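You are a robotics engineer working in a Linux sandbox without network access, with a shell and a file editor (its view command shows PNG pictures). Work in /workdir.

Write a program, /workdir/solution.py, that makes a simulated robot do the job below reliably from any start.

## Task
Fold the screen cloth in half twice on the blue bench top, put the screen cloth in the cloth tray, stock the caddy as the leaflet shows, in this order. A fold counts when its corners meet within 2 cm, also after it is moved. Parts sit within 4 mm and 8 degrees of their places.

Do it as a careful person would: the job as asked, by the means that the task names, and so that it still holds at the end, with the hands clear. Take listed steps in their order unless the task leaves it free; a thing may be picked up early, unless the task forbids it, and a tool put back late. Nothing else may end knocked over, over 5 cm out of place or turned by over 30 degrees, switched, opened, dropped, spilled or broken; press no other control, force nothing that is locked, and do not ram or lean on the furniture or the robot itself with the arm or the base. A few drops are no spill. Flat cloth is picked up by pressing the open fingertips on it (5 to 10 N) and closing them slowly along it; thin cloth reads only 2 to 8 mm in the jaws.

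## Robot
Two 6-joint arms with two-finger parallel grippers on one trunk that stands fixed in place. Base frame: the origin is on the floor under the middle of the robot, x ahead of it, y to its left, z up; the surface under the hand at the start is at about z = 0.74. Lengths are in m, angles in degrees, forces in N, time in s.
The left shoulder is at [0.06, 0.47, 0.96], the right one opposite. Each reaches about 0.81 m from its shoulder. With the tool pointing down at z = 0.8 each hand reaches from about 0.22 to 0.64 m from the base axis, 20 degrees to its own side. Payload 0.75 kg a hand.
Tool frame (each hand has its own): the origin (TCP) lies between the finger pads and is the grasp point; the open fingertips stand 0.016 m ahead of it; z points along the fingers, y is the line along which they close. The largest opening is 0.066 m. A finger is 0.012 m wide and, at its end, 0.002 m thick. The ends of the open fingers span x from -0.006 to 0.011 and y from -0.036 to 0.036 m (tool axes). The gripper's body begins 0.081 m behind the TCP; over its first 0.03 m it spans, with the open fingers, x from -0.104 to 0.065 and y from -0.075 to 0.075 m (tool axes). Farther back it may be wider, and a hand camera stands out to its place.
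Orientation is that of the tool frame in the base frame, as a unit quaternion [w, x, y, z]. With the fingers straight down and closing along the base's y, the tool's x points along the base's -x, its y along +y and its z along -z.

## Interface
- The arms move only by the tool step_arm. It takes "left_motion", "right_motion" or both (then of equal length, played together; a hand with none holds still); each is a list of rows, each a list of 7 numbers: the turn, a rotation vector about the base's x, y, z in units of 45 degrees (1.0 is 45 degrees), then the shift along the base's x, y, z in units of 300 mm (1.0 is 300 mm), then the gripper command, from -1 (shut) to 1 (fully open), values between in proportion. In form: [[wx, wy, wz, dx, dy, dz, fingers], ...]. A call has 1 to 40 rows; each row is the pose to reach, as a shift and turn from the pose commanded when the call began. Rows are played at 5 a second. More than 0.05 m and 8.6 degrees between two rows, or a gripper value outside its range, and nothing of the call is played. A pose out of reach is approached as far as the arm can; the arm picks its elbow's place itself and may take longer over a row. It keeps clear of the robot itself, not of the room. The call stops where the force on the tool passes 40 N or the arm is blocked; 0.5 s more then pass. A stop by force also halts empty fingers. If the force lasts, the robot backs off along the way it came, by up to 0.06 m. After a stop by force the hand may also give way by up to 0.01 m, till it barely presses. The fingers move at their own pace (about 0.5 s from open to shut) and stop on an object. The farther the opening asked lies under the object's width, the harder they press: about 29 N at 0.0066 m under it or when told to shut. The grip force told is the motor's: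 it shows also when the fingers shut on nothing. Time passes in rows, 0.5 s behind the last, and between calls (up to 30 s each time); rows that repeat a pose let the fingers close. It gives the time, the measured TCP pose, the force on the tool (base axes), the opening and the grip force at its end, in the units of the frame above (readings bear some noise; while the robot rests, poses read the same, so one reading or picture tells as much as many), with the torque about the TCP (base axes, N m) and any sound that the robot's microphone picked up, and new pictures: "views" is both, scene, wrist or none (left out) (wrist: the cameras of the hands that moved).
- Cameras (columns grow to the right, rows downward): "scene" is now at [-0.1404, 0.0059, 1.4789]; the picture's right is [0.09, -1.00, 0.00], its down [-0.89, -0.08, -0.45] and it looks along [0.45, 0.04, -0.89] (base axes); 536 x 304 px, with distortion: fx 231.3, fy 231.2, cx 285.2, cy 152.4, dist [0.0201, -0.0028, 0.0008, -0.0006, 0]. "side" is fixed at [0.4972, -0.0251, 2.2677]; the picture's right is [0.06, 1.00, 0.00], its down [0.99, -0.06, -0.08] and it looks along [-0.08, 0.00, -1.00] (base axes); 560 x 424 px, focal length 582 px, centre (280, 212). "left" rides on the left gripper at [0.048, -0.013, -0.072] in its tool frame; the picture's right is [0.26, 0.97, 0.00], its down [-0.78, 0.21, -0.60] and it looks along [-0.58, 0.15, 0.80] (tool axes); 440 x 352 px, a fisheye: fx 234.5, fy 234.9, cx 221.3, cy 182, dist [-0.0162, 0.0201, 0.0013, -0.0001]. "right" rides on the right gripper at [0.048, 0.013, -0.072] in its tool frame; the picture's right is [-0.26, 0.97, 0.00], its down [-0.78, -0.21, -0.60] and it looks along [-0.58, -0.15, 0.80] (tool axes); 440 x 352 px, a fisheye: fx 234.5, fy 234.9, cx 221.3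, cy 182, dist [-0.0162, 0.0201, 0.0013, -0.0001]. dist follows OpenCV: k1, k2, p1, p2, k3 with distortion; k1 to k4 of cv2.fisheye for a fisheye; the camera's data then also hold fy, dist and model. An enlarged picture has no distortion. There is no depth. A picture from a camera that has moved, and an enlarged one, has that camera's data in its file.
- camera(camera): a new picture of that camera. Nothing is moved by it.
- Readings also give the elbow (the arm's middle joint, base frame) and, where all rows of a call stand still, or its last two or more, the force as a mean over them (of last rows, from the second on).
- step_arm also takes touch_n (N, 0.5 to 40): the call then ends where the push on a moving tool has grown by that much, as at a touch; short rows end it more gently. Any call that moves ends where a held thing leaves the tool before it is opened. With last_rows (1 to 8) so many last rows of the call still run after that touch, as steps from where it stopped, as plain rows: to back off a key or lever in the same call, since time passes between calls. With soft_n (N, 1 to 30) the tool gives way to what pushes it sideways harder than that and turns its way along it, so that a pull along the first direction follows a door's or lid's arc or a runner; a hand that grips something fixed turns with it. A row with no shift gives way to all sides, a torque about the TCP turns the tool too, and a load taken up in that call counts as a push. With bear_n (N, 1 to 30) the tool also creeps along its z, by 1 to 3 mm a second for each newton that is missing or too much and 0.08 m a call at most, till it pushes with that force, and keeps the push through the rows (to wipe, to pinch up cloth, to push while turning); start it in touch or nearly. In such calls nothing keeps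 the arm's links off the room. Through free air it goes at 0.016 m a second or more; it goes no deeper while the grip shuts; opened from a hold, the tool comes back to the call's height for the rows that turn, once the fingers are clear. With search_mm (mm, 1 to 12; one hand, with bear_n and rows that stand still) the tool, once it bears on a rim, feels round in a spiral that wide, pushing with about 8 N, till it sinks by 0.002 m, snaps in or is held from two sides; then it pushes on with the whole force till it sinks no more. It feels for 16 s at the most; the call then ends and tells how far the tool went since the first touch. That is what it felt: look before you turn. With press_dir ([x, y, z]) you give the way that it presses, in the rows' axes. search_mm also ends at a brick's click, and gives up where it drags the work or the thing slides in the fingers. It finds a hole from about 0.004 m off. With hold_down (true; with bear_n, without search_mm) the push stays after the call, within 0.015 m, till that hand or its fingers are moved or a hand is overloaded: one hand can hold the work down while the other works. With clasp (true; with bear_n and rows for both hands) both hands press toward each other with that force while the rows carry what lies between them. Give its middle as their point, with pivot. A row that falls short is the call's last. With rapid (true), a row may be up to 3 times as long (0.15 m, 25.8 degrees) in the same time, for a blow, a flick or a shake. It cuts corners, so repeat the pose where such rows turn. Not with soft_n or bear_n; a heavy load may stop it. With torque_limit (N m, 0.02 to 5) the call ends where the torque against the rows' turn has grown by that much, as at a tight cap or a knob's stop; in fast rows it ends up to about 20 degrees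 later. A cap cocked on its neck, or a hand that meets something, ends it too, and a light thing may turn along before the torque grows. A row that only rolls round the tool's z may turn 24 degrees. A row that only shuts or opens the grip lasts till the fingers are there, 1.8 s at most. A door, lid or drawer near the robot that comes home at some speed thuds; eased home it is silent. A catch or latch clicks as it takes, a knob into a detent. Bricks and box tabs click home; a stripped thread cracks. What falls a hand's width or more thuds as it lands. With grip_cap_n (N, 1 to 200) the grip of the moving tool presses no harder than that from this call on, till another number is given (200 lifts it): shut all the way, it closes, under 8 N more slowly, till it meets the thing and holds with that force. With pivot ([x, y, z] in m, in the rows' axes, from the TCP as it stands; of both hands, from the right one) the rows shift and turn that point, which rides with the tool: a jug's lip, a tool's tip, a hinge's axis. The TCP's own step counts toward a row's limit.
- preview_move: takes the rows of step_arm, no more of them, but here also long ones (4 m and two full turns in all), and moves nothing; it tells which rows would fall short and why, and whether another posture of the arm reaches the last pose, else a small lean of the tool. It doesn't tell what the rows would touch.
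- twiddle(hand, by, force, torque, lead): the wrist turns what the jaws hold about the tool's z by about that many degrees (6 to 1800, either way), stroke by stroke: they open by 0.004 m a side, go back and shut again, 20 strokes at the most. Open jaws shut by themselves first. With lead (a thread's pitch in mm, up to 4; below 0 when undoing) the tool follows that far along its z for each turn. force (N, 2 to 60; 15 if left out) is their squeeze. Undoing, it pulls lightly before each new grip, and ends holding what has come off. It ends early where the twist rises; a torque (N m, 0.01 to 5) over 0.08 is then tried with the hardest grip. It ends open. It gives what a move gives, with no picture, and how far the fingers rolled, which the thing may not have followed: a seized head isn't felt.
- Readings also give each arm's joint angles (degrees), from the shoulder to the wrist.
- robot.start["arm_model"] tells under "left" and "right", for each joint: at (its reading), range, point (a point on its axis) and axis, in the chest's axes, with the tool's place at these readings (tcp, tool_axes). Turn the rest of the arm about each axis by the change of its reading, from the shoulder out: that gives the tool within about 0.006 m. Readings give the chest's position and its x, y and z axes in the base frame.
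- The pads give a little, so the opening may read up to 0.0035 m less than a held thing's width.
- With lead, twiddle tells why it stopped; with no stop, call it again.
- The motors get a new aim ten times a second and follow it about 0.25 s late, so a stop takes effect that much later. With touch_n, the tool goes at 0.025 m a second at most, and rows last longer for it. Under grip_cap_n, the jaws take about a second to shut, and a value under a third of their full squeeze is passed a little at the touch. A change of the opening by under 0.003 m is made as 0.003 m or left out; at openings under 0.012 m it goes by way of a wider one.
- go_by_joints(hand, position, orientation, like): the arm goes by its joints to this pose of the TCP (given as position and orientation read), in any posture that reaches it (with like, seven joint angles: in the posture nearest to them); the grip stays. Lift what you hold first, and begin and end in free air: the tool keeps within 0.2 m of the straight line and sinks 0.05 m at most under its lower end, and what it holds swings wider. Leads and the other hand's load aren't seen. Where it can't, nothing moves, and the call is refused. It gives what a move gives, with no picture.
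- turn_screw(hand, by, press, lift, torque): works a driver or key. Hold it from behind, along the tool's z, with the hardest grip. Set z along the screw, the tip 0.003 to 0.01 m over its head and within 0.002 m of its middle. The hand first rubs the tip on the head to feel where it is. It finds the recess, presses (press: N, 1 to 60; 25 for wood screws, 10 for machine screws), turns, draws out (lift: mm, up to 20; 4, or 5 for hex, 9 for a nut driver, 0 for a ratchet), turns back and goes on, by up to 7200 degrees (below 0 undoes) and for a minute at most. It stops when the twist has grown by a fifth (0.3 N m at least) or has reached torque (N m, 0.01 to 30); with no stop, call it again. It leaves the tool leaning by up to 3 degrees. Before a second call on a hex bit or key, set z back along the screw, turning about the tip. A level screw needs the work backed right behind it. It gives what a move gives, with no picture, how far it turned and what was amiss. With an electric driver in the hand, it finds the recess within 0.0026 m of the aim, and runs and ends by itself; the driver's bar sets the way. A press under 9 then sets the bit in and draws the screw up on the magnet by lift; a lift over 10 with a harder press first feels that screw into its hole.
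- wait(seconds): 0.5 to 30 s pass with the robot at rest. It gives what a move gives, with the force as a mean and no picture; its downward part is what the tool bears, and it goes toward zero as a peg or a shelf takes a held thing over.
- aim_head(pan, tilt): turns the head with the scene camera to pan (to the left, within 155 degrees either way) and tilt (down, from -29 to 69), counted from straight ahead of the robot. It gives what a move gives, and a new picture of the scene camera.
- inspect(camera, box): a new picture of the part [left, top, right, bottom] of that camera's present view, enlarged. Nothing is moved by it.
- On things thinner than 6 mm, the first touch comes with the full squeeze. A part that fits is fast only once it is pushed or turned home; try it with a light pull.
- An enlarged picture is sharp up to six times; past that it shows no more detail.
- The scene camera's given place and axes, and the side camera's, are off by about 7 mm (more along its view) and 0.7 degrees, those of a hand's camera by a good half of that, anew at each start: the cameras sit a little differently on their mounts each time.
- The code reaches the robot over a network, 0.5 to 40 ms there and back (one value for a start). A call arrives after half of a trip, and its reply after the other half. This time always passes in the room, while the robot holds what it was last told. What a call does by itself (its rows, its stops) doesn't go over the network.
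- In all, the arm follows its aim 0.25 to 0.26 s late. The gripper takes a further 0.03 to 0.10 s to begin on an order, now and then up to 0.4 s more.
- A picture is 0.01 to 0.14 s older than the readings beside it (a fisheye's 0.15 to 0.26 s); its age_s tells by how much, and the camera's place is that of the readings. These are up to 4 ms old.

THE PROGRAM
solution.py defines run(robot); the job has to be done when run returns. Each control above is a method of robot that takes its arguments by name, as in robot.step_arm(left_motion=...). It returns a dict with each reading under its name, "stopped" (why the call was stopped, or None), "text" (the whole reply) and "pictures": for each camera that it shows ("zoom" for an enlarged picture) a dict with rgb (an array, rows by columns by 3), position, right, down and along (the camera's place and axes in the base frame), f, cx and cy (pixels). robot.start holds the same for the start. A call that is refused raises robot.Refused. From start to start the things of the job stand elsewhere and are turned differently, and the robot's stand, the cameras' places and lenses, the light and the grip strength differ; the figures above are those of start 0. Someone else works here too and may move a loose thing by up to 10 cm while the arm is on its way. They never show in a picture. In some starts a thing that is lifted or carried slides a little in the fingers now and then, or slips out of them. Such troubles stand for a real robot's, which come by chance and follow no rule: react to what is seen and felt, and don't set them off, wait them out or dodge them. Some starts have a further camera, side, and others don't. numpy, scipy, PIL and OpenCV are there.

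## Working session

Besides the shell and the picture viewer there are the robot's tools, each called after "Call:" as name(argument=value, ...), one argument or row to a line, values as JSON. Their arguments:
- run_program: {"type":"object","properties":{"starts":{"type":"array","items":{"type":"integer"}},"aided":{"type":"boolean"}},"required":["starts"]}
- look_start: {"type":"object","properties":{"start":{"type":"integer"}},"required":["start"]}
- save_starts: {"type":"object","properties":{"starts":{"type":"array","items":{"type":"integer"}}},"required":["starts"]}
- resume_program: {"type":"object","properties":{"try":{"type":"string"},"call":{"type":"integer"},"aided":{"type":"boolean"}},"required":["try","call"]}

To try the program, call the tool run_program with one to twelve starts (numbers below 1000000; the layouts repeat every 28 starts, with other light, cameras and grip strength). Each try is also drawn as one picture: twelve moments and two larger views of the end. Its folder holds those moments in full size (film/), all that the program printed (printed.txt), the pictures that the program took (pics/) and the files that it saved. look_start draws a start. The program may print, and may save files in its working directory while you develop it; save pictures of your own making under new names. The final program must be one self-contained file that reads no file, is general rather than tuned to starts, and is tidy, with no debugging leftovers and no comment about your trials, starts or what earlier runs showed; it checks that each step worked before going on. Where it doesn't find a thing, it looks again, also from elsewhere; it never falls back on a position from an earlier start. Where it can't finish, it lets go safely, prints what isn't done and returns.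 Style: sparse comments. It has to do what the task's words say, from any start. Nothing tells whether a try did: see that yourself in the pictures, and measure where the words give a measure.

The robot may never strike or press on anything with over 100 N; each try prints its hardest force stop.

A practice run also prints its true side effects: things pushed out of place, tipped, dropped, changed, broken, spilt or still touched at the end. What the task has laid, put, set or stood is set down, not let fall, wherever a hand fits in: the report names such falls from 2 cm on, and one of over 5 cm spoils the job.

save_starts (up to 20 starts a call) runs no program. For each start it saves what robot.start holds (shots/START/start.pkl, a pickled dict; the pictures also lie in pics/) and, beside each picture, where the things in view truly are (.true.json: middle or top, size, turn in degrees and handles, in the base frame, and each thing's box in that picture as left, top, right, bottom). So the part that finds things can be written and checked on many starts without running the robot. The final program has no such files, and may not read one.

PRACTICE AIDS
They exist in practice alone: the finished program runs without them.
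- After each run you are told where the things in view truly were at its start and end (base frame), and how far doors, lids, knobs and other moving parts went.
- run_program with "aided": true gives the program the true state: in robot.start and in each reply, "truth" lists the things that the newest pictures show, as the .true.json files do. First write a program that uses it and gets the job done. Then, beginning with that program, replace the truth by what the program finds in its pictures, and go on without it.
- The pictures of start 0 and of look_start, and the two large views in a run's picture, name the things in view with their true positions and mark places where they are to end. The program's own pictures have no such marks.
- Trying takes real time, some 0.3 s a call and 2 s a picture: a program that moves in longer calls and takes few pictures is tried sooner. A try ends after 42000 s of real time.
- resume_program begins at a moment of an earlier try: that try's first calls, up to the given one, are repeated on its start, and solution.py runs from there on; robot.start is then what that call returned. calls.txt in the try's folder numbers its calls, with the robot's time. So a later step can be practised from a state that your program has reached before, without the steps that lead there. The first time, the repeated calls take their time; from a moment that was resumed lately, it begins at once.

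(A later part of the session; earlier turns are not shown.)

```bash
cd /workdir; for s in 473 193 501 585 613 221; do echo "=== $s"; cut -c1-210 runs/321_start$s/log.txt; done
```

```text
=== 473
N tray #27 [1. 1.] 0.23800000000000007
N parts #31 caddy 0.18 [ 1. -1.] 0.78/3 0.76/2 0.75/5 0.83/1 0.81/3 0.68/8 0.83/3 0.76/0
N plan #34 [407.   90.4] -3.2 19.0 []
N down #44 [1.3 0.6] [-2.9  2.2]
STOP call 48 stopped in row 5 (right hand): the held thing left the tool; the commanded pose is now the measured one
N pinch #49 [0.0025, 0.0025] [0.6 0.1] [-4.3 -3.4] -14.0 4.9
N drawn #53 12.6 [-128.9   -4.4] [-8.8, -15.0, -0.9] [0.478, -0.249, 0.754] 77.0
N drawn #56 9.6 [-127.    -3.4] [-6.8, -14.2, 1.0] [0.477, -0.244, 0.754] 77.0
N drawn #59 3.2 [-126.1   -0.7] [-5.5, -11.5, -0.8] [0.474, -0.239, 0.754] 77.0
N drawn #62 3.8 [-127.1   -1.2] [-5.8, -14.0, 0.2] [0.474, -0.237, 0.754] 77.0
N drawn #65 3.8 [-126.5   -1.5] [-9.1, -15.5, 0.9] [0.474, -0.233, 0.754] 77.0
N drawn #68 2.3 [-126.5   -0.9] [-10.2, -16.4, -0.3] [0.473, -0.229, 0.754] 76.0
N drawn #71 2.1 [-126.9   -1.1] [-9.2, -17.5, 0.0] [0.472, -0.226, 0.754] 76.0
N drawn #74 2.9 [-126.8   -1.3] [-9.5, -17.4, 0.1] [0.472, -0.223, 0.754] 76.0
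N drawn #77 2.9 [-127.3   -1.5] [-5.5, -12.5, 0.9] [0.472, -0.22, 0.754] 76.0
N drawn #80 2.6 [-126.7   -1.7] [14.8, 11.7, -9.6] [0.471, -0.215, 0.754] 75.0
N drawn #83 1.3 [-125.7   -1.9] [5.7, 1.3, -8.3] [0.471, -0.21, 0.754] 75.0
N drawn #86 0.9 [-126.8   -1.1] [-8.7, -16.3, 2.6] [0.47, -0.208, 0.754] 75.0
N drawn #89 1.0 [-126.7   -1.4] [13.7, 10.7, -8.3] [0.47, -0.204, 0.754] 75.0
N drawn #92 0.0 [-126.    -0.6] [-10.7, -18.8, 2.6] [0.469, -0.201, 0.754] 75.0
N drawn #95 1.0 [-127.6   -0.8] [15.2, 11.1, -8.4] [0.469, -0.2, 0.754] 74.0
N drawn #98 1.3 [-126.3   -1.4] [-8.6, -17.8, 2.8] [0.469, -0.195, 0.754] 74.0
N drawn #101 1.0 [-126.3   -1. ] [10.8, 8.9, -8.0] [0.469, -0.193, 0.754] 74.0
N drawn #104 0.0 [-126.1   -0.5] [-9.2, -17.2, 0.7] [0.468, -0.189, 0.754] 74.0
N drawn #107 1.1 [-126.7   -1. ] [12.8, 10.7, -8.9] [0.468, -0.188, 0.754] 74.0
N drawn #110 0.0 [-124.9   -0.2] [-9.6, -17.0, 1.9] [0.468, -0.183, 0.754] 74.0
N drawn #113 0.3 [-125.5   -0.8] [12.6, 11.0, -8.1] [0.468, -0.181, 0.754] 74.0
FAILED #113 the cloth is caught under the caddy
FAILED #113 end
R cloth max 393 xy 393 off (54 -283 -1) | parts true [-170.2 -120.8] z-29 t0 true [-150.9   99.2] z-29 t0 true [-222.1 -304.8] z-29 t0 true [ -90.2 -292. ] z-29 t0 true [-188.   -43.8] z-29 t0 true [-138.2 -334
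=== 193
N tray #27 [ 1. -1.] 0.23600000000000007
N parts #31 caddy 0.17 [-1.  0.] 0.75/0 0.73/1 0.77/2 0.83/1 0.77/1 0.71/1 0.83/1 0.74/2
N plan #34 [415.   94.5] 1.6 19.1 []
N down #44 [-0.2  0.1] [-4.  -0.7]
N pinch #47 [0.0025, 0.0024] [0.2 0.5] [-6.4 -4.1] -14.0 2.2
N drawn #51 17.0 [-132.2   -4. ] [4.0, -1.8, 1.6] [0.48, -0.249, 0.754] 76.0
N drawn #54 18.2 [-132.5   -4.8] [-6.5, -13.5, 0.6] [0.48, -0.249, 0.754] 76.0
N drawn #57 19.2 [-133.8   -4.8] [-7.1, -16.4, 1.6] [0.479, -0.249, 0.754] 76.0
N drawn #60 18.3 [-134.4   -5.6] [-3.1, -14.2, 1.8] [0.479, -0.248, 0.754] 77.0
N drawn #63 14.6 [-132.9   -4.3] [-3.7, -12.9, 2.8] [0.477, -0.244, 0.754] 77.0
N drawn #66 11.4 [-129.8   -2.5] [-4.3, -13.6, 1.5] [0.476, -0.239, 0.754] 77.0
MOVED call 68 cleaning caddy [0.475, -0.237, 0.754] [0.473, -0.229, 0.754]
N drawn #69 4.8 [-125.9   -0.1] [9.6, 5.4, -9.1] [0.473, -0.229, 0.754] 77.0
N drawn #72 4.8 [-127.5   -0.3] [-7.7, -16.6, 3.3] [0.473, -0.228, 0.754] 77.0
N drawn #75 4.3 [-128.9   -0.6] [7.8, 2.9, -8.1] [0.472, -0.226, 0.754] 77.0
N drawn #78 3.5 [-129.    -0.2] [15.3, 10.1, -8.2] [0.471, -0.223, 0.754] 77.0
N drawn #81 2.3 [-128.1   -0.5] [-8.5, -19.1, 1.8] [0.47, -0.22, 0.754] 77.0
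N drawn #84 2.6 [-129.6   -1.5] [14.3, 9.3, -6.8] [0.47, -0.219, 0.754] 77.0
N drawn #87 0.0 [-126.5   -0.4] [-7.5, -16.8, 2.6] [0.469, -0.213, 0.754] 77.0
N drawn #90 1.2 [-128.2   -0.5] [14.0, 9.5, -6.2] [0.469, -0.213, 0.754] 77.0
N drawn #93 1.6 [-128.7   -1.1] [-1.9, -11.5, 3.2] [0.469, -0.21, 0.754] 77.0
N drawn #96 1.7 [-128.    -1.8] [11.2, 6.2, -4.9] [0.469, -0.209, 0.754] 77.0
N drawn #99 1.6 [-127.9   -2. ] [-8.4, -17.5, 2.7] [0.468, -0.207, 0.754] 76.0
N drawn #102 0.0 [-127.1   -0.1] [15.3, 9.5, -7.8] [0.467, -0.203, 0.754] 76.0
N drawn #105 0.0 [-127.1   -0.6] [-10.0, -20.0, 3.5] [0.467, -0.201, 0.754] 77.0
N drawn #108 0.0 [-126.6   -1.1] [17.2, 13.6, -4.3] [0.466, -0.195, 0.754] 76.0
N drawn #111 0.0 [-126.2   -1.6] [-8.7, -19.7, 3.6] [0.466, -0.192, 0.754] 76.0
FAILED #111 the cloth is caught under the caddy
FAILED #111 end
R cloth max 398 xy 398 off (50 -281 -2) | parts true [-168.9 -108.5] z-29 t0 true [-151.6  112.1] z-29 t0 true [-216.9 -293.6] z-29 t0 true [ -87.1 -280.1] z-29 t0 true [-183.4  -34.7] z-29 t0 true [-135.6 -325
=== 501
N tray #27 [1. 0.] 0.23600000000000007
N parts #31 caddy 0.19 [1. 1.] 0.76/2 0.77/2 0.76/3 0.85/1 0.79/2 0.68/2 0.83/2 0.74/1
N plan #34 [407.   90.6] -3.2 19.0 []
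N down #44 [1.2 0.3] [-3.  2.]
N pinch #49 [0.0024, 0.0024] [0.6 0.9] [-4.5 -2.6] -14.0 3.1
N drawn #53 16.2 [-129.9   -4.4] [-7.6, -13.5, 2.1] [0.479, -0.249, 0.754] 76.0
N drawn #56 17.1 [-130.1   -6.5] [-2.5, -9.5, 2.9] [0.479, -0.249, 0.754] 76.0
N drawn #59 19.2 [-132.3   -5.3] [-2.6, -10.9, 0.8] [0.479, -0.249, 0.754] 76.0
N drawn #62 19.5 [-133.8   -5.2] [4.6, -5.2, 2.2] [0.479, -0.249, 0.754] 76.0
N drawn #65 17.8 [-133.7   -5.6] [-7.6, -18.4, 3.3] [0.478, -0.247, 0.754] 77.0
N drawn #68 20.0 [-134.    -5.9] [5.0, -5.2, 2.5] [0.477, -0.245, 0.754] 77.0
N drawn #71 22.8 [-133.2   -5.2] [-7.1, -19.4, 3.4] [0.477, -0.243, 0.754] 77.0
N drawn #74 16.2 [-131.7   -2.3] [0.3, -10.7, 1.7] [0.475, -0.239, 0.754] 77.0
N drawn #77 12.2 [-129.    -2.2] [2.6, -4.5, -4.7] [0.474, -0.235, 0.754] 77.0
N drawn #80 18.9 [-117.1    5.5] [-9.4, -11.0, 3.6] [0.474, -0.233, 0.754] 77.0
N drawn #83 35.9 [-120.8    4.7] [14.0, 16.9, -6.1] [0.474, -0.233, 0.754] 77.0
N drawn #86 58.6 [-121.1    1.7] [-11.1, -13.2, 2.8] [0.474, -0.233, 0.754] 77.0
N drawn #89 81.0 [-121.5    3.4] [12.6, 15.9, -5.6] [0.474, -0.233, 0.754] 77.0
N drawn #92 94.9 [-121.8    3.6] [12.2, 14.6, -5.5] [0.474, -0.233, 0.754] 77.0
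N hang #94 (140 -3 40) (146 -2 39) (-150 8 42) (-153 0 40)
N laid #96 [0.0024, 0.0024]
C f1 #100 (8 7 2) (6 9 2) c3,c2 (145 59) (-151 64) [-151.1   74.9] [154.   68.2] [nan 2.7]
SAVE strip 102
N near #104 [-151.6   73.4] -11.6
N land #109 [-6.   3.3] -5.8 4.6 3.3
C f1 #110 (3 10 1) (-0 1 13) c3,c2 (145 59) (-124 64) 12.3
N closed #113 4.8
N lifted #115 2.4
C take #117 (-8 25 -1) (0 0 14) c3,c2 (145 59) (-74 62) 2.4 0.0
C far #120 (-8 25 -1) (-1 -1 14) c3,c2 (144 60) (42 58) [154.   68.2] [139.3  82.4]
C held #123 (-9 25 -1) (-42 2 28) (-42 2 14) max 51 top 30 c3 (145 60 1) [-35.3 -24. ]
N cling #128 0.0 0.0
C f2 #132 (-8 25 -1) (6 12 -1) (-3 -0 9) max 27 top 50 c3 (144 60 1) 
C tap #140 (-9 25 0) (6 13 0) (-4 -0 10) max 27 top 50 c3 (145 60 0) 
C first #144 (-9 25 0) (6 13 0) (-4 -0 10) max 27 top 50 c3 (145 60 0) [149.8  85.3] [-11.  -25.5]
C tap #150 (-9 25 0) (6 13 0) (-5 -0 6) max 26 top 50 c3 (145 60 0) 
C seen #154 (-9 25 0) (6 13 0) (-5 -0 6) max 26 top 50 c3 (145 60 0) [150.5  86.8] [ -8.2 -24. ] 11.3 19.0
C pinched #161 (-8 26 -1) (1 -4 10) (-24 -2 47) max 58 top 49 c3 (139 60 1) 2.7
C slid #163 (-8 26 -1) (1 -4 10) (-24 -2 47) max 58 top 49 c3 (139 60 1) [-3.  -4.9]
C slid #166 (-8 26 -1) (-5 15 6) (-28 16 46) max 56 top 50 c3 (139 60 1) [-3.  -4.8]
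C slid #169 (-8 26 -1) (-5 15 4) (-29 16 44) max 55 top 50 c3 (139 60 1) [-3.  -4.7]
C drawn #176 (-8 26 0) (-3 33 1) (-12 26 22) max 37 top 43 c3 (139 60 0) [137.   95.3] [-11.8 -14. ]
C tap #182 (-8 26 0) (-3 34 1) (-10 31 8) max 34 top 25 c3 (139 60 0) 
C seen #186 (-8 26 0) (-3 34 1) (-10 31 8) max 34 top 25 c3 (139 60 0) [136.5  96.1] [-5.8 -5.8] 11.3 2.3
SAVE packet 188
N tray #190 [-0.  0.] 0.23600000000000007
N packet #192 [ 20.8 -15.2] [159.  170.3] 9.3
N crease #195 10.0
N land #200 [-10.8  -5.7] -13.2 2.9 -5.2
C land #200 (-4 27 0) (4 34 1) (-3 32 8) max 34 top 24 c3 (64 43 0) 
C hold #202 (-3 27 0) (4 34 1) (-10 35 15) max 40 top 26 c3 (66 44 0) [-52.3   4.9] 12.6
C down #205 (-5 25 0) (-1 41 0) (-16 38 6) max 42 top 42 c3 (73 44 4) 10.2
N tray #210 [-0.  0.] 0.23600000000000007
N packet #212 [-0.9 -2.1] [172.6 157.6] 1.5
SAVE tray 213
C first #216 (-5 25 0) (-1 41 0) (-17 40 5) max 44 top 27 c3 (73 44 4) [72.5 87. ] [-13.5  -0.8]
C tap #222 (-5 24 0) (-1 40 0) (-17 40 4) max 44 top 27 c3 (73 44 4) 
C seen #226 (-5 24 0) (-1 40 0) (-17 40 4) max 44 top 27 c3 (73 44 4) [72.3 88.3] [-14.   -1.5] 6.8 9.9
FAILED #228 end
R cloth max 44 xy 43 off (0 15 5) | parts true [-178.3  -66.8] z-29 t0 true [-161.  154.] z-29 t0 true [-223.3 -252.4] z-29 t0 true [ -95.5 -238.7] z-29 t0 true [-190.1    5.3] z-29 t0 true [-143.3 -285. ] z-29
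=== 585
N tray #27 [ 1. -1.] 0.23600000000000007
N parts #31 caddy 0.21 [-0.  0.] 0.73/1 0.71/1 0.74/2 0.84/1 0.76/1 0.71/5 0.82/1 0.67/1
N plan #34 [411.   93.4] 0.0 19.2 []
N down #43 [0.5 0.4] [-3.1  0.5]
N pinch #47 [0.0024, 0.0024] [ 0.1 -0.1] [-5.5 -4.5] -14.0 2.2
N drawn #51 18.4 [-131.6   -5. ] [-6.7, -13.4, 2.2] [0.48, -0.249, 0.754] 76.0
N drawn #54 16.5 [-132.3   -4.7] [-6.2, -15.7, 1.0] [0.479, -0.249, 0.754] 76.0
N drawn #57 17.7 [-134.    -4.7] [-6.6, -16.0, 1.0] [0.479, -0.249, 0.754] 76.0
N drawn #60 19.2 [-134.6   -5.6] [-0.4, -10.5, 1.8] [0.479, -0.248, 0.754] 76.0
N drawn #63 14.7 [-132.    -4.6] [-8.5, -18.3, 2.6] [0.477, -0.244, 0.754] 77.0
N drawn #66 12.9 [-131.4   -2.9] [-7.4, -17.5, 2.3] [0.476, -0.241, 0.754] 77.0
N drawn #69 12.0 [-130.    -2.5] [-3.9, -14.2, 1.5] [0.476, -0.238, 0.754] 77.0
N drawn #72 12.2 [-130.5   -3. ] [-8.7, -17.4, 1.8] [0.475, -0.237, 0.754] 77.0
N drawn #75 9.7 [-129.2   -2.1] [16.6, 9.7, -6.9] [0.474, -0.233, 0.754] 77.0
N drawn #78 6.5 [-120.6    4.2] [7.9, 6.2, -5.2] [0.473, -0.229, 0.754] 77.0
N drawn #81 10.6 [-120.8    3.5] [-3.6, -3.3, 2.9] [0.473, -0.229, 0.754] 77.0
N drawn #84 22.8 [-119.7    3.7] [12.2, 13.3, -6.4] [0.473, -0.229, 0.754] 77.0
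N drawn #87 43.4 [-120.2    2. ] [-9.4, -12.3, 3.0] [0.473, -0.229, 0.754] 77.0
N drawn #90 63.7 [-120.5    2.9] [11.5, 15.3, -4.6] [0.473, -0.229, 0.754] 77.0
N drawn #93 86.3 [-122.2    1.1] [-9.4, -12.1, 2.4] [0.473, -0.229, 0.754] 77.0
N drawn #96 97.5 [-122.5    0.9] [12.2, 14.7, -5.9] [0.473, -0.229, 0.754] 77.0
N hang #98 (137 -2 41) (143 0 40) (-151 31 53) (-154 18 47)
N laid #100 [0.0023, 0.0023]
C f1 #104 (6 8 1) (5 9 2) c3,c2 (147 55) (-150 62) [-150.4   71.7] [153.1  63.7] [nan 7.2]
SAVE strip 106
N near #108 [-150.5   70.2] -11.4
N land #113 [-5.3  4.3] None 4.6 3.2
C f1 #114 (5 7 1) (-2 7 14) c3,c2 (147 56) (-125 53) 11.5
N closed #117 4.6
N lifted #119 2.2
C take #121 (2 10 1) (66 29 73) c3,c2 (147 56) (-140 28) 2.2 1.0
C f1 #125 (2 10 1) (3 10 8) c3,c2 (147 56) (-148 56) 0.0
N near #128 [-150.5   70.2] -7.0
N land #133 [-5.   4.9] None 4.5 3.0
C f1 #134 (2 10 1) (-6 9 18) c3,c2 (147 56) (-122 57) 12.4
N closed #137 12.5
N firm #138 10.8
N again #140 9.6
N lifted #142 9.7
C f1 #144 (2 10 1) (2 12 5) c3,c2 (147 56) (-147 57) 0.0
N near #147 [-149.5   70.6] -8.1
N land #153 [-5.   2.8] None 4.6 3.2
C f1 #154 (2 10 1) (-3 9 18) c3,c2 (146 56) (-122 57) 12.8
N closed #157 12.1
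N firm #158 10.1
N again #160 9.1
N lifted #162 9.2
C f1 #164 (2 10 1) (2 10 6) c3,c2 (146 56) (-146 59) 0.0
N near #167 [-149.5   70.6] -7.0
N land #174 [-5.5  4.7] None 4.4 3.1
C f1 #175 (2 10 1) (-3 9 16) c3,c2 (146 56) (-126 58) 12.6
N closed #178 10.6
N firm #179 7.8
N lifted #181 2.6
C take #183 (1 12 1) (-0 5 23) c3,c2 (143 58) (-72 52) 2.6 0.0
C far #186 (1 12 1) (-0 5 23) c3,c2 (143 58) (43 46) [153.1  63.7] [145.3  69.2]
C held #189 (1 12 1) (-33 -8 32) (-34 -12 10) max 50 top 37 c3 (143 58 0) [-34.7 -24.7]
N cling #194 0.0 0.0
C f2 #198 (1 12 2) (6 -1 9) (-8 -12 22) max 33 top 25 c3 (143 58 0) 
C tap #207 (1 12 2) (6 -1 9) (-8 -12 22) max 33 top 25 c3 (143 58 0) 
C first #211 (1 12 2) (6 -1 9) (-8 -12 22) max 33 top 25 c3 (143 58 0) [148.  71.] [-15.7 -21.5]
C tap #217 (1 12 1) (7 1 7) (-1 -12 6) max 25 top 24 c3 (143 58 0) 
C seen #221 (1 12 1) (7 1 7) (-1 -12 6) max 25 top 24 c3 (143 58 0) [149.  71.] [ -6.5 -21.5] 3.8 16.9
C pinched #229 (2 12 1) (-10 -12 14) (-26 -18 54) max 67 top 55 c3 (141 56 0) 2.5
C slid #231 (2 12 1) (-10 -12 14) (-26 -19 54) max 67 top 55 c3 (141 56 0) [-3. nan]
C slid #234 (2 12 1) (-10 3 13) (-26 -8 52) max 62 top 53 c3 (141 56 0) [-3. nan]
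C slid #237 (2 12 1) (-12 4 8) (-27 -7 48) max 58 top 49 c3 (141 56 0) [-3.  -6.9]
C drawn #244 (2 13 0) (-3 20 3) (-18 16 28) max 37 top 29 c3 (141 56 0) [142.  83.] [-22.3 -10. ]
C tap #253 (2 12 0) (-2 22 2) (-14 21 20) max 32 top 21 c3 (141 56 0) 
C seen #257 (2 12 0) (-2 22 2) (-14 21 20) max 32 top 21 c3 (141 56 0) [142.  85.] [-16.   -9.5] 3.8 14.1
SAVE packet 259
N tray #261 [ 1. -1.] 0.23600000000000007
N packet #263 [  9.  -12.2] [154.2 162. ] 5.5
N crease #266 0.2
N land #271 [-8.5 -4.9] -8.1 2.3 -5.0
C land #271 (2 12 0) (-2 22 2) (-14 21 20) max 32 top 21 c3 (73 46 0) 
C hold #273 (2 12 0) (-1 21 2) (-17 21 21) max 34 top 26 c3 (75 46 0) [-42.7   5.9] 11.6
C down #276 (-0 12 0) (-5 23 3) (-22 23 18) max 37 top 37 c3 (80 52 4) 10.6
N tray #281 [ 1. -1.] 0.23600000000000007
N packet #283 [12.5 -5.3] [165.7 153.1] 8.9
SAVE tray 284
C first #287 (-0 11 0) (-4 24 3) (-20 24 18) max 36 top 23 c3 (79 52 4) [79. 80.] [-22.   -4.5]
C tap #295 (-0 11 0) (-5 28 0) (-20 25 15) max 35 top 23 c3 (79 52 4) 
C seen #299 (-0 11 0) (-5 28 0) (-20 25 15) max 35 top 23 c3 (79 52 4) [79.  82.8] [-20.8  -5.8] 2.3 19.2
C pinched #306 (-1 11 0) (-5 26 0) (-24 19 23) max 38 top 39 c3 (59 58 4) 2.5
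C slid #308 (-1 11 0) (-5 26 0) (-24 19 23) max 38 top 39 c3 (59 58 4) [ -3. -14.]
C slid #311 (-1 11 0) (-5 27 0) (-23 19 23) max 38 top 39 c3 (59 58 4) [ -3. -14.]
C slid #314 (-1 11 0) (-5 27 0) (-24 19 19) max 36 top 35 c3 (59 58 4) [ -3.  -13.8]
C drawn #321 (-1 11 0) (-6 27 0) (-12 25 5) max 28 top 27 c3 (60 58 4) [60.8 88. ] [-9.3 -3.3]
C tap #327 (-1 11 0) (-6 27 0) (-12 25 5) max 28 top 27 c3 (60 58 4) 
C seen #331 (-1 11 0) (-6 27 0) (-12 25 5) max 28 top 27 c3 (60 58 4) [59.3 88.3] [-8.  -2.8] 2.3 6.8
FAILED #333 end
R cloth max 28 xy 28 off (-8 9 4) | parts true [-176.3  -70.8] z-29 t0 true [-160.  150.] z-29 t0 true [-222.3 -256.4] z-29 t0 true [ -93.5 -242.7] z-29 t0 true [-189.1    1.3] z-29 t0 true [-142.3 -289. ] z-29
=== 613
N tray #27 [ 1. -1.] 0.23600000000000007
N parts #31 caddy 0.20 [-0.  1.] 0.73/2 0.71/2 0.76/3 0.85/3 0.77/2 0.69/4 0.83/2 0.67/3
N plan #34 [407.   91.9] -3.2 19.0 []
N down #44 [ 0.8 -0.7] [-2.7  2.2]
N pinch #47 [0.0025, 0.002] [ 0.2 -0.7] [-1.9  3.2] -14.0 1.9
N drawn #51 27.2 [-123.    -0.1] [-8.5, -11.5, 2.0] [0.483, -0.25, 0.754] 75.0
N drawn #54 28.8 [-123.6   -0.6] [-8.5, -11.0, 2.5] [0.483, -0.25, 0.754] 75.0
N drawn #57 30.0 [-124.6   -1.3] [-9.2, -12.7, 1.9] [0.483, -0.25, 0.754] 75.0
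N drawn #60 30.7 [-125.3   -2.1] [-7.5, -13.1, 3.4] [0.483, -0.25, 0.754] 75.0
N drawn #63 33.5 [-126.9   -2.2] [-8.5, -13.5, 3.2] [0.483, -0.25, 0.754] 75.0
N drawn #66 38.5 [-127.9   -2.7] [-7.6, -14.2, 2.7] [0.483, -0.25, 0.754] 75.0
N drawn #69 45.8 [-129.5   -2.5] [-7.1, -13.4, 2.1] [0.483, -0.25, 0.754] 75.0
N drawn #72 45.6 [-129.9   -3.9] [-7.3, -15.5, 2.9] [0.483, -0.25, 0.754] 75.0
N drawn #75 37.1 [-128.1   -3.7] [10.3, 5.7, -6.4] [0.48, -0.245, 0.754] 75.0
N drawn #78 36.2 [-128.2   -2.3] [14.5, 11.4, -5.9] [0.48, -0.243, 0.754] 75.0
N drawn #81 36.2 [-127.1   -2.9] [-9.2, -16.9, 3.4] [0.479, -0.241, 0.754] 76.0
N drawn #84 36.9 [-127.2   -1.4] [15.6, 12.5, -6.0] [0.478, -0.238, 0.754] 76.0
N drawn #87 36.0 [-126.7   -1.2] [-8.2, -16.9, 2.0] [0.477, -0.236, 0.754] 76.0
N drawn #90 45.5 [-126.2   -1.5] [13.5, 12.4, -6.1] [0.477, -0.234, 0.754] 76.0
N drawn #93 99.2 [-118.9    6.4] [-12.4, -14.6, 3.2] [0.477, -0.233, 0.754] 76.0
N hang #95 (137 -1 41) (129 3 41) (-164 31 77) (-152 0 28)
N laid #97 [0.0022, 0.002]
C f1 #101 (-5 4 1) (-8 -31 2) c3,c2 (143 62) (-152 80) [-152.1   78.6] [142.2  65.6] [nan 7.9]
SAVE strip 103
N near #105 [-152.3   78. ] -1.5
N land #111 [-4.1  4. ] None 3.5 2.9
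C f1 #112 (-6 5 1) (-30 -30 18) c3,c2 (142 62) (-129 77) 11.5
N closed #115 4.3
N lifted #117 2.0
C take #119 (-6 5 1) (-14 -28 34) c3,c2 (142 62) (-77 74) 2.0 0.0
C far #122 (-6 5 1) (3 -14 1) c3,c2 (139 64) (27 60) [142.2  65.6] [139.5  65.6]
C held #125 (-6 5 1) (-30 -29 1) (-37 -6 9) max 42 top 34 c3 (139 64 1) [-36.2 -15.5]
N cling #130 0.0 0.0
C f2 #134 (-6 5 1) (-31 -24 1) (-16 -6 14) max 39 top 35 c3 (139 64 1) 
C tap #142 (-6 5 1) (-31 -24 1) (-17 -6 14) max 39 top 35 c3 (139 64 1) 
C first #146 (-6 5 1) (-31 -24 1) (-17 -6 14) max 39 top 35 c3 (139 64 1) [139.5  69.3] [-15.8 -10.5]
C tap #153 (-6 5 1) (-31 -24 1) (-14 -6 12) max 39 top 35 c3 (139 64 1) 
C seen #157 (-6 5 1) (-31 -24 1) (-14 -6 12) max 39 top 35 c3 (139 64 1) [140.3  69.3] [-13.5 -11. ] 0.8 14.3
SAVE packet 159
N tray #161 [1. 0.] 0.23600000000000007
N packet #163 [-2.4 -8.1] [162.6 145.9] 2.6
N crease #166 3.5
N land #171 [-10.1  -5.3] -9.8 1.2 -5.1
C land #171 (-6 5 1) (-31 -24 1) (-17 -4 12) max 39 top 34 c3 (73 68 1) 
C hold #173 (-5 5 1) (-29 -23 1) (-21 -0 13) max 37 top 28 c3 (73 68 1) [-46.    4.6] 10.0
C down #176 (-15 5 0) (-30 -25 2) (-30 2 11) max 39 top 40 c3 (67 86 5) 4.3
N tray #181 [1. 0.] 0.23600000000000007
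N packet #183 [3.9 2.9] [168.2 157.6] 9.2
SAVE tray 184
C first #190 (-15 5 0) (-30 -25 2) (-30 1 12) max 39 top 30 c3 (67 86 5) [71.5 92.8] [-14.5   0.3]
C tap #198 (-15 5 0) (-30 -24 2) (-30 1 12) max 38 top 30 c3 (67 86 5) 
C seen #202 (-15 5 0) (-30 -24 2) (-30 1 12) max 38 top 30 c3 (67 86 5) [71.5 92.3] [-14.8   1. ] 0.5 15.6
C pinched #210 (-29 -11 33) (-29 -32 34) (-30 -7 35) max 55 top 53 c3 (57 95 5) 3.0
C slid #212 (-29 -11 33) (-29 -32 34) (-30 -7 35) max 55 top 53 c3 (57 95 5) [-3.  -2.7]
C slid #215 (-19 -18 31) (-19 -39 32) (-20 -14 33) max 54 top 51 c3 (57 95 5) [-3.  -1.8]
C slid #218 (-19 -20 27) (-19 -41 28) (-20 -16 30) max 53 top 47 c3 (59 95 5) [-3.  -1.5]
C drawn #225 (-8 -13 17) (-14 -29 9) (-16 -2 16) max 33 top 29 c3 (60 95 5) [66.3 96.3] [-23.  -5.]
C tap #232 (-8 -14 17) (-14 -29 9) (-14 -1 10) max 33 top 29 c3 (60 95 5) 
C seen #236 (-8 -14 17) (-14 -29 9) (-14 -1 10) max 33 top 29 c3 (60 95 5) [65.5 96.5] [-18.   -3.3] 0.5 17.8
FAILED #238 end
R cloth max 33 xy 32 off (6 8 5) | parts true [-180.9  -67.5] z-29 t0 true [-162.6  153.1] z-29 t0 true [-227.9 -252.6] z-29 t0 true [ -99.1 -239.1] z-29 t0 true [-194.4    6.3] z-29 t0 true [-146.6 -284.3] z-2
=== 221
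N tray #27 [1. 0.] 0.23600000000000007
N parts #31 caddy 0.19 [-0.  1.] 0.75/2 0.71/1 0.78/3 0.86/1 0.77/1 0.72/1 0.84/1 0.72/1
N plan #34 [407.   89.7] -3.2 19.0 []
N down #44 [ 1.3 -0.5] [-1.9  1.9]
N pinch #46 [0.0025, 0.0025] [0.8 0. ] [-3.9 -2.3] -14.0 3.1
N drawn #50 16.1 [-129.8   -4.9] [-6.5, -13.4, 2.1] [0.48, -0.249, 0.754] 76.0
N drawn #53 16.9 [-131.3   -5. ] [-5.9, -13.8, 2.4] [0.48, -0.249, 0.754] 76.0
N drawn #56 18.5 [-132.2   -5.8] [-6.2, -15.5, 2.0] [0.48, -0.249, 0.754] 76.0
N drawn #59 19.4 [-132.5   -7.2] [-3.0, -13.0, 2.7] [0.48, -0.249, 0.754] 76.0
N drawn #62 21.3 [-134.3   -6.7] [-5.8, -17.8, 2.9] [0.48, -0.249, 0.754] 76.0
N drawn #65 16.6 [-133.2   -5.4] [-7.4, -18.8, 2.0] [0.478, -0.245, 0.754] 77.0
N drawn #68 15.2 [-131.7   -4.7] [-8.2, -19.4, 2.4] [0.477, -0.242, 0.754] 77.0
N drawn #71 18.3 [-131.2   -3.9] [-6.8, -19.7, 2.7] [0.476, -0.24, 0.754] 77.0
N drawn #74 10.3 [-129.5   -1.8] [14.6, 7.3, -4.9] [0.474, -0.236, 0.754] 77.0
N drawn #77 20.3 [-130.5   -3.1] [-8.1, -20.2, 2.8] [0.474, -0.235, 0.754] 77.0
N drawn #80 19.9 [-117.3    5.8] [9.8, 10.6, -4.9] [0.473, -0.231, 0.754] 77.0
N drawn #83 40.0 [-119.2    4. ] [-10.2, -12.5, 2.1] [0.473, -0.231, 0.754] 77.0
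N drawn #86 63.2 [-118.2    5.2] [13.5, 14.9, -5.1] [0.473, -0.231, 0.754] 77.0
N drawn #89 82.6 [-119.4    4.3] [6.3, 7.8, -4.5] [0.473, -0.231, 0.754] 77.0
N drawn #92 95.3 [-122.     2.6] [-10.7, -11.7, 3.2] [0.473, -0.231, 0.754] 77.0
N hang #94 (140 -0 42) (147 1 41) (-150 17 40) (-153 10 38)
N laid #96 [0.0024, 0.0022]
C f1 #100 (7 5 2) (4 10 2) c3,c2 (141 63) (-156 59) [-153.1   70.9] [149.4  69.9] [nan 0.9]
SAVE strip 102
N near #104 [-153.9   69.9] -12.8
N land #109 [-5.   3.7] None 4.0 3.1
C f1 #110 (5 7 1) (-6 8 6) c3,c2 (141 63) (-128 58) 13.0
N closed #113 6.9
N lifted #115 4.8
C take #117 (5 6 1) (-2 10 5) c3,c2 (141 63) (-77 58) 4.8 0.0
C far #120 (4 6 1) (-2 11 6) c3,c2 (141 63) (36 58) [149.4  69.9] [146.2  69.1]
C held #123 (4 6 2) (-29 2 16) (-29 -8 11) max 36 top 31 c3 (141 63 0) [-31.8 -23.8]
N cling #128 0.0 0.0
C f2 #132 (4 6 2) (6 2 17) (0 -3 18) max 19 top 26 c3 (141 63 0) 
C tap #141 (4 6 2) (10 4 12) (1 -2 16) max 16 top 25 c3 (141 63 0) 
C first #145 (4 6 2) (10 4 12) (1 -2 16) max 16 top 25 c3 (141 63 0) [151.4  70.3] [ -9.  -10.5]
C tap #155 (4 6 2) (11 4 11) (1 -1 15) max 16 top 25 c3 (141 63 0) 
C seen #159 (4 6 2) (11 4 11) (1 -1 15) max 16 top 25 c3 (141 63 0) [151.9  70.3] [ -9. -10.] 5.8 7.1
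SAVE packet 161
N tray #163 [0. 0.] 0.23600000000000007
N packet #165 [ 4.7 -0.2] [152.5 156.9] 0.3
N crease #168 5.7
N land #173 [-9.3 -4.7] -11.2 1.5 -5.1
C land #173 (4 6 2) (11 4 11) (1 -1 15) max 16 top 24 c3 (64 66 0) 
C hold #175 (5 5 2) (11 3 11) (2 -2 16) max 16 top 31 c3 (66 65 0) [-46.7   5.2] 11.3
C down #178 (4 4 2) (5 1 11) (-4 1 17) max 17 top 49 c3 (63 59 4) 3.9
N tray #183 [0. 0.] 0.23600000000000007
N packet #185 [-9.6 -4.8] [153.7 159.8] -2.0
SAVE tray 186
C first #189 (4 4 2) (6 1 11) (-3 1 17) max 17 top 25 c3 (63 59 4) [69.3 67.3] [-9.  -6.3]
C tap #196 (4 4 2) (6 1 11) (-2 1 15) max 15 top 25 c3 (63 58 4) 
C seen #200 (4 4 2) (6 1 11) (-2 1 15) max 15 top 25 c3 (63 58 4) [68.8 65.8] [-8.  -5.8] 3.5 5.6
FAILED #202 end
R cloth max 15 xy 8 off (-6 20 4) | parts true [-177.3  -68.8] z-29 t0 true [-160.  152.] z-29 t0 true [-222.3 -254.4] z-29 t0 true [ -94.5 -240.7] z-29 t0 true [-189.1    3.3] z-29 t0 true [-142.3 -287. ] z-29
```

View /workdir/runs/321_start473/film.png

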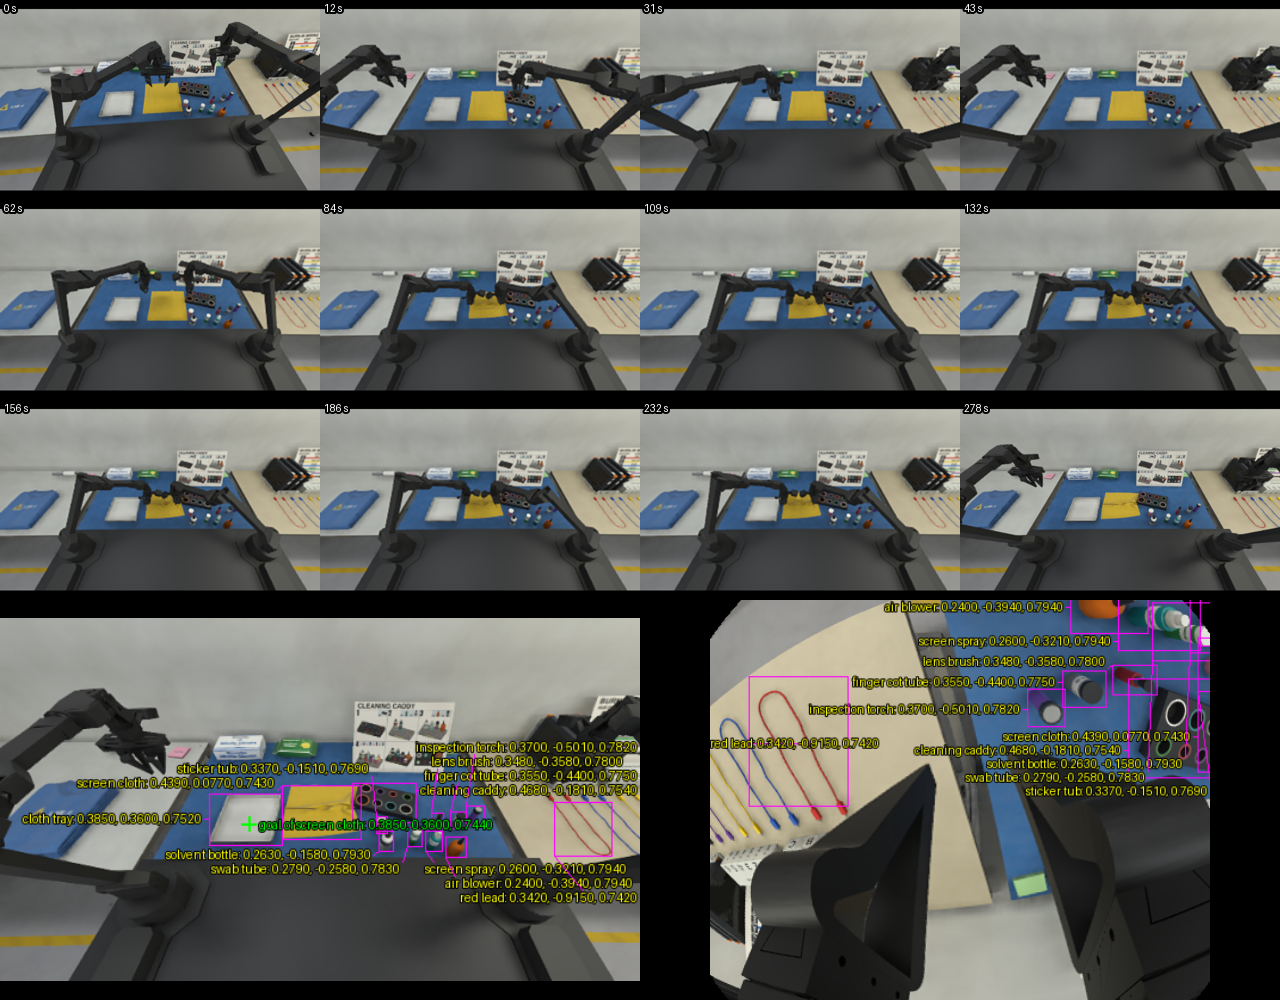

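```bash
cd /workdir && cat src/g_run.py && diff old/317/f_cloth.py src/f_cloth.py | head -150
```

```text
def let_go(rig):
    """Lowers what the hands still hold till it rests, opens them and takes them away."""
    for hand in HANDS:
        if rig.arms[hand].order < 0.005 < 5 * rig.gap(hand):
            pose = rig.pose(hand)
            rig.move({hand: raised(pose, min(0, BENCH + 0.03 - pose[2]))}, pace=0.005, touch_n=8)
    rig.grip({hand: max(0.03, min(FULL_GAP, rig.gap(hand) + 0.01)) for hand in HANDS}, rows=3, rest=1, grip_cap_n=200)
    for hand in HANDS:
        pose = rig.pose(hand)
        rig.move({hand: [raised(pose, max(0, BENCH + 0.21 - pose[2])), PARK[hand]]})


def do_cloth(rig, bench, undone):
    line, span, frame = take_cloth(rig, bench)
    lay_strip(rig, line, span, frame)
    corner = fold_strip(rig, frame)
    note("cloth", frame, "f2")
    flatten(rig, frame, 0.0, corner - [0.007, 0.004], 0.018)
    corner, overhang = even_up(rig, frame, 0.0, corner)
    note("save", "packet", bench, frame, corner, overhang)
    undone.pop(0)
    frame = put_in_tray(rig, bench, Frame(frame.xy(*corner - 0.074), frame.angle))
    note("save", "tray", bench, frame)
    even_up(rig, frame, TRAY_FLOOR, np.array([0.074, 0.068]), 0.6 * overhang)
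    park(rig, "left")
    undone.pop(0)


def run(robot):
    rig = Rig(robot)
    bench = Bench(rig)
    undone = ["folding the cloth", "putting it in the tray"] + ["stocking the " + part.name for part in PARTS]
    try:
        park(rig, *HANDS)
        for hand, side in (("right", -1), ("left", 1)):
            calibrate(rig, hand, side)
        bench.see_tray()
        bench.survey()
        park(rig, "right")
        do_cloth(rig, bench, undone)
        bench.survey()
        for part in PARTS:
            Errand(bench, part).persist(Errand.insert)
            undone.pop(0)
        park(rig, "right")
    except (Failed, robot.Refused) as trouble:
        note("FAILED", trouble)
        print(f"Stopped: {trouble}. Not done: {', '.join(undone)}.")
        let_go(rig)
36,38c36,38
< def hanging(rig, frame, t, z, span=SPAN):
<     """Both hands at the ends of the cloth's middle line, which runs along u."""
<     return {hand: fingers_at(rig.arms[hand], frame.xy(side * span / 2, t), z, frame.angle + 90 + 90 * side,
---
> def hanging(rig, frame, t, z, span=SPAN, cramped=False):
>     """Both hands at the ends of the cloth's middle line, which runs along u; if cramped, the right one leans inward."""
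>     return {hand: fingers_at(rig.arms[hand], frame.xy(side * span / 2, t), z, frame.angle + 90 + 90 * side, -14 * (cramped and side < 0),
110,134c110,111
< def slide_caddy(rig, bench, needed, pin):
<     """Takes the caddy by the web between two holes and draws it off the needed points, while the left hand pins the cloth."""
<     def room(shift):
<         caddy = caddy_at(bench.caddy + [*shift, 0])
<         return min([clearance(needed, [caddy])] + [caddy.distance(foot) - part.radius + 0.01 for part, foot in bench.parts.items()])
<     if bench.caddy_drawn:
<         raise Failed("the cloth is caught under the caddy")
<     arm, shift = rig.arms["right"], max(0.025 * toward(np.arange(0, 360, 15)), key=room)
<     web = min(bench.caddy[:2] + spun([[-0.088, -0.002], [0.087, -0.002]], bench.caddy[2]), key=lambda xy: norm(needed[:, :2] - xy).min())
<     heading = min(bench.caddy[2] + np.array([0, 180]), key=lambda heading: abs(wrap(heading - arm.outward(web))))
<     start, end = (fingers_at(arm, xy, CADDY_TOP - BENCH - 0.011, heading) for xy in (web, web + shift))
<     go(rig, {"left": raised(pin, 0.12)}, {"left": 0.04})
<     touch_down(rig, {"left": pin}, 0.04, 14)
<     travel(rig, start, TRAVEL, {"right": 0.06})
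<     if rig.move({"right": [raised(start, 0.025), start]}, pace=0.01):
<         rig.grip({"right": 0.0}, rows=3, rest=2, grip_cap_n=GRIP)
<         note("web", rig.gap("right") * 1000, shift * 1000)
<         rig.move({"right": [raised(start, 0.012), raised(end, 0.012)]}, pace=0.004)
<         note("slid", (rig.pose("right") - end)[:3] * 1000, rig.reading["right_force"], rig.reading["left_force"])
<         note("look", "right")
<         rig.move({"right": raised(end, -0.001)}, pace=0.004)
<     bench.caddy_drawn = True
<     release(rig, 0.055)
<     park(rig, "left")
<     bench.survey()
---
> def pinch_points(rig, line, length, cramped):
>     return swept("right", [hanging(rig, line, 0, z, length - 0.036, cramped)["right"] for z in (0, 0.03, 0.06)], 0.04)
137c114,125
< def make_room(rig, bench, corners):
---
> def find_snag(rig, bench, line, length):
>     """Where along the cloth's right edge the caddy stands on it or cramps the hand; None if it is clear of both."""
>     caddy, along = caddy_at(bench.caddy), np.linspace(-HALF, HALF, 61)
>     room = caddy.distance(at(line.xy(-HALF, along), CLOTH_Z))
>     if min(room.min(), clearance(pinch_points(rig, line, length, False), [caddy])) > 0.003:
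>         return None
>     if clearance(pinch_points(rig, line, length, True), [caddy]) < -0.003:
>         raise Failed("the caddy stands too far on the cloth")
>     return along[room.argmin()]
> 
> 
> def make_room(rig, bench, line, length, cramped):
139,140c127
<     line, length = middle_line(corners)
<     pinch = swept("right", [hanging(rig, line, 0, z, length - 0.036)["right"] for z in (0, 0.03, 0.06)], 0.04)
---
>     pinch = pinch_points(rig, line, length, cramped)
142,143d128
<     if clearance(np.vstack([pinch, spread]), [caddy_at(bench.caddy)]) < 0.003:
<         return slide_caddy(rig, bench, np.vstack([pinch, spread]), hanging(rig, line, 0, 0.001, length - 0.08)["left"])
145,146c130,131
<     backdrop = [Backdrop(rig.whole)]
<     frame, merit = plan_strip(rig, line.origin, bench.solids(blocking) + backdrop, bench.edge)
---
>     others = [Backdrop(rig.whole)] + [caddy_at(bench.caddy + [*0.02 * (line.u + line.v), 0])] * cramped
>     frame, merit = plan_strip(rig, line.origin, bench.solids(blocking) + others, bench.edge)
148c133
<         frame, merit = plan_strip(rig, line.origin, bench.solids(PARTS) + backdrop, bench.edge)
---
>         frame, merit = plan_strip(rig, line.origin, bench.solids(PARTS) + others, bench.edge)
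184c169
< def pinch_line(rig, line, length, gap=0.04, force=8, slack=0.01):
---
> def pinch_line(rig, line, length, cramped, gap=0.04, force=8, slack=0.01):
186c171,172
<     poses, empty = hanging(rig, line, 0, 0.001, length - 0.036), HANDS
---
>     poses, empty = hanging(rig, line, 0, 0.001, length - 0.036, cramped), HANDS
>     lifts = [(0.005, 0.4 * slack)] + [(0.012, 0), (0.025, 0)] * (not cramped)
201c187
<             together(rig, [hanging(rig, line, 0, z, span + less) for z, less in ((0.005, 0.4 * slack), (0.012, 0), (0.025, 0))], pace=0.008)
---
>             together(rig, [hanging(rig, line, 0, z, span + more, cramped) for z, more in lifts], pace=0.008)
204c190
<             together(rig, [hanging(rig, line, 0, 0.005, span + slack)], pace=0.008)
---
>             together(rig, [hanging(rig, line, 0, 0.005, span + slack, cramped)], pace=0.008)
209a196,212
> def draw_free(rig, line, span, snag):
>     """Draws the held cloth off the caddy and gives its new middle line. A caught edge yields only to a slow, steady pull."""
>     beyond = block([-span / 2 - 0.044, snag - 0.03, 0], [-span / 2 - 0.038, snag + 0.03, 0], 0.002)[:, :2]
>     for _ in range(21):
>         line = Frame(line.xy(0.003), line.angle)
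>         together(rig, [hanging(rig, line, 0, 0.006, span, True)], pace=0.002)
>         rig.take(rig.robot.wait(seconds=6))
>         if min(map(rig.gap, HANDS)) < 0.001:
>             break
>         view = rig.wrist("right")
>         bare = sample(blue(view.rgb).astype(np.float32), view.pixel(at(line.xy(*beyond.T), BENCH))).mean()
>         note("drawn", float(bare * 100), line.local(tip_of(rig.pose("right"))) * 1000, rig.reading["right_force"], rig.robot.T["cleaning caddy"]["centre"], rig.robot.T["cleaning caddy"]["yaw"])
>         if bare > 0.9:
>             return line
>     raise Failed("the cloth is caught under the caddy")
> 
> 
214c217,220
<         frame = make_room(rig, bench, corners_in(rig, scene))
---
>         line, length = middle_line(corners_in(rig, scene))
>         snag = find_snag(rig, bench, line, length)
>         cramped = snag is not None
>         frame = make_room(rig, bench, line, length, cramped)
218d223
<         line, length = middle_line(corners_in(rig, scene))
224c229
<             together(rig, [hanging(rig, line, 0, z, length - 0.036) for z in (0.12, 0.035)], pace=0.02)
---
>             together(rig, [hanging(rig, line, 0, z, length - 0.036, cramped) for z in (0.12, 0.035)], pace=0.02)
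226c231,232
<                 return line, pinch_line(rig, line, length), frame
---
>                 span = pinch_line(rig, line, length, cramped)
>                 return draw_free(rig, line, span, snag) if cramped else line, span, frame
```

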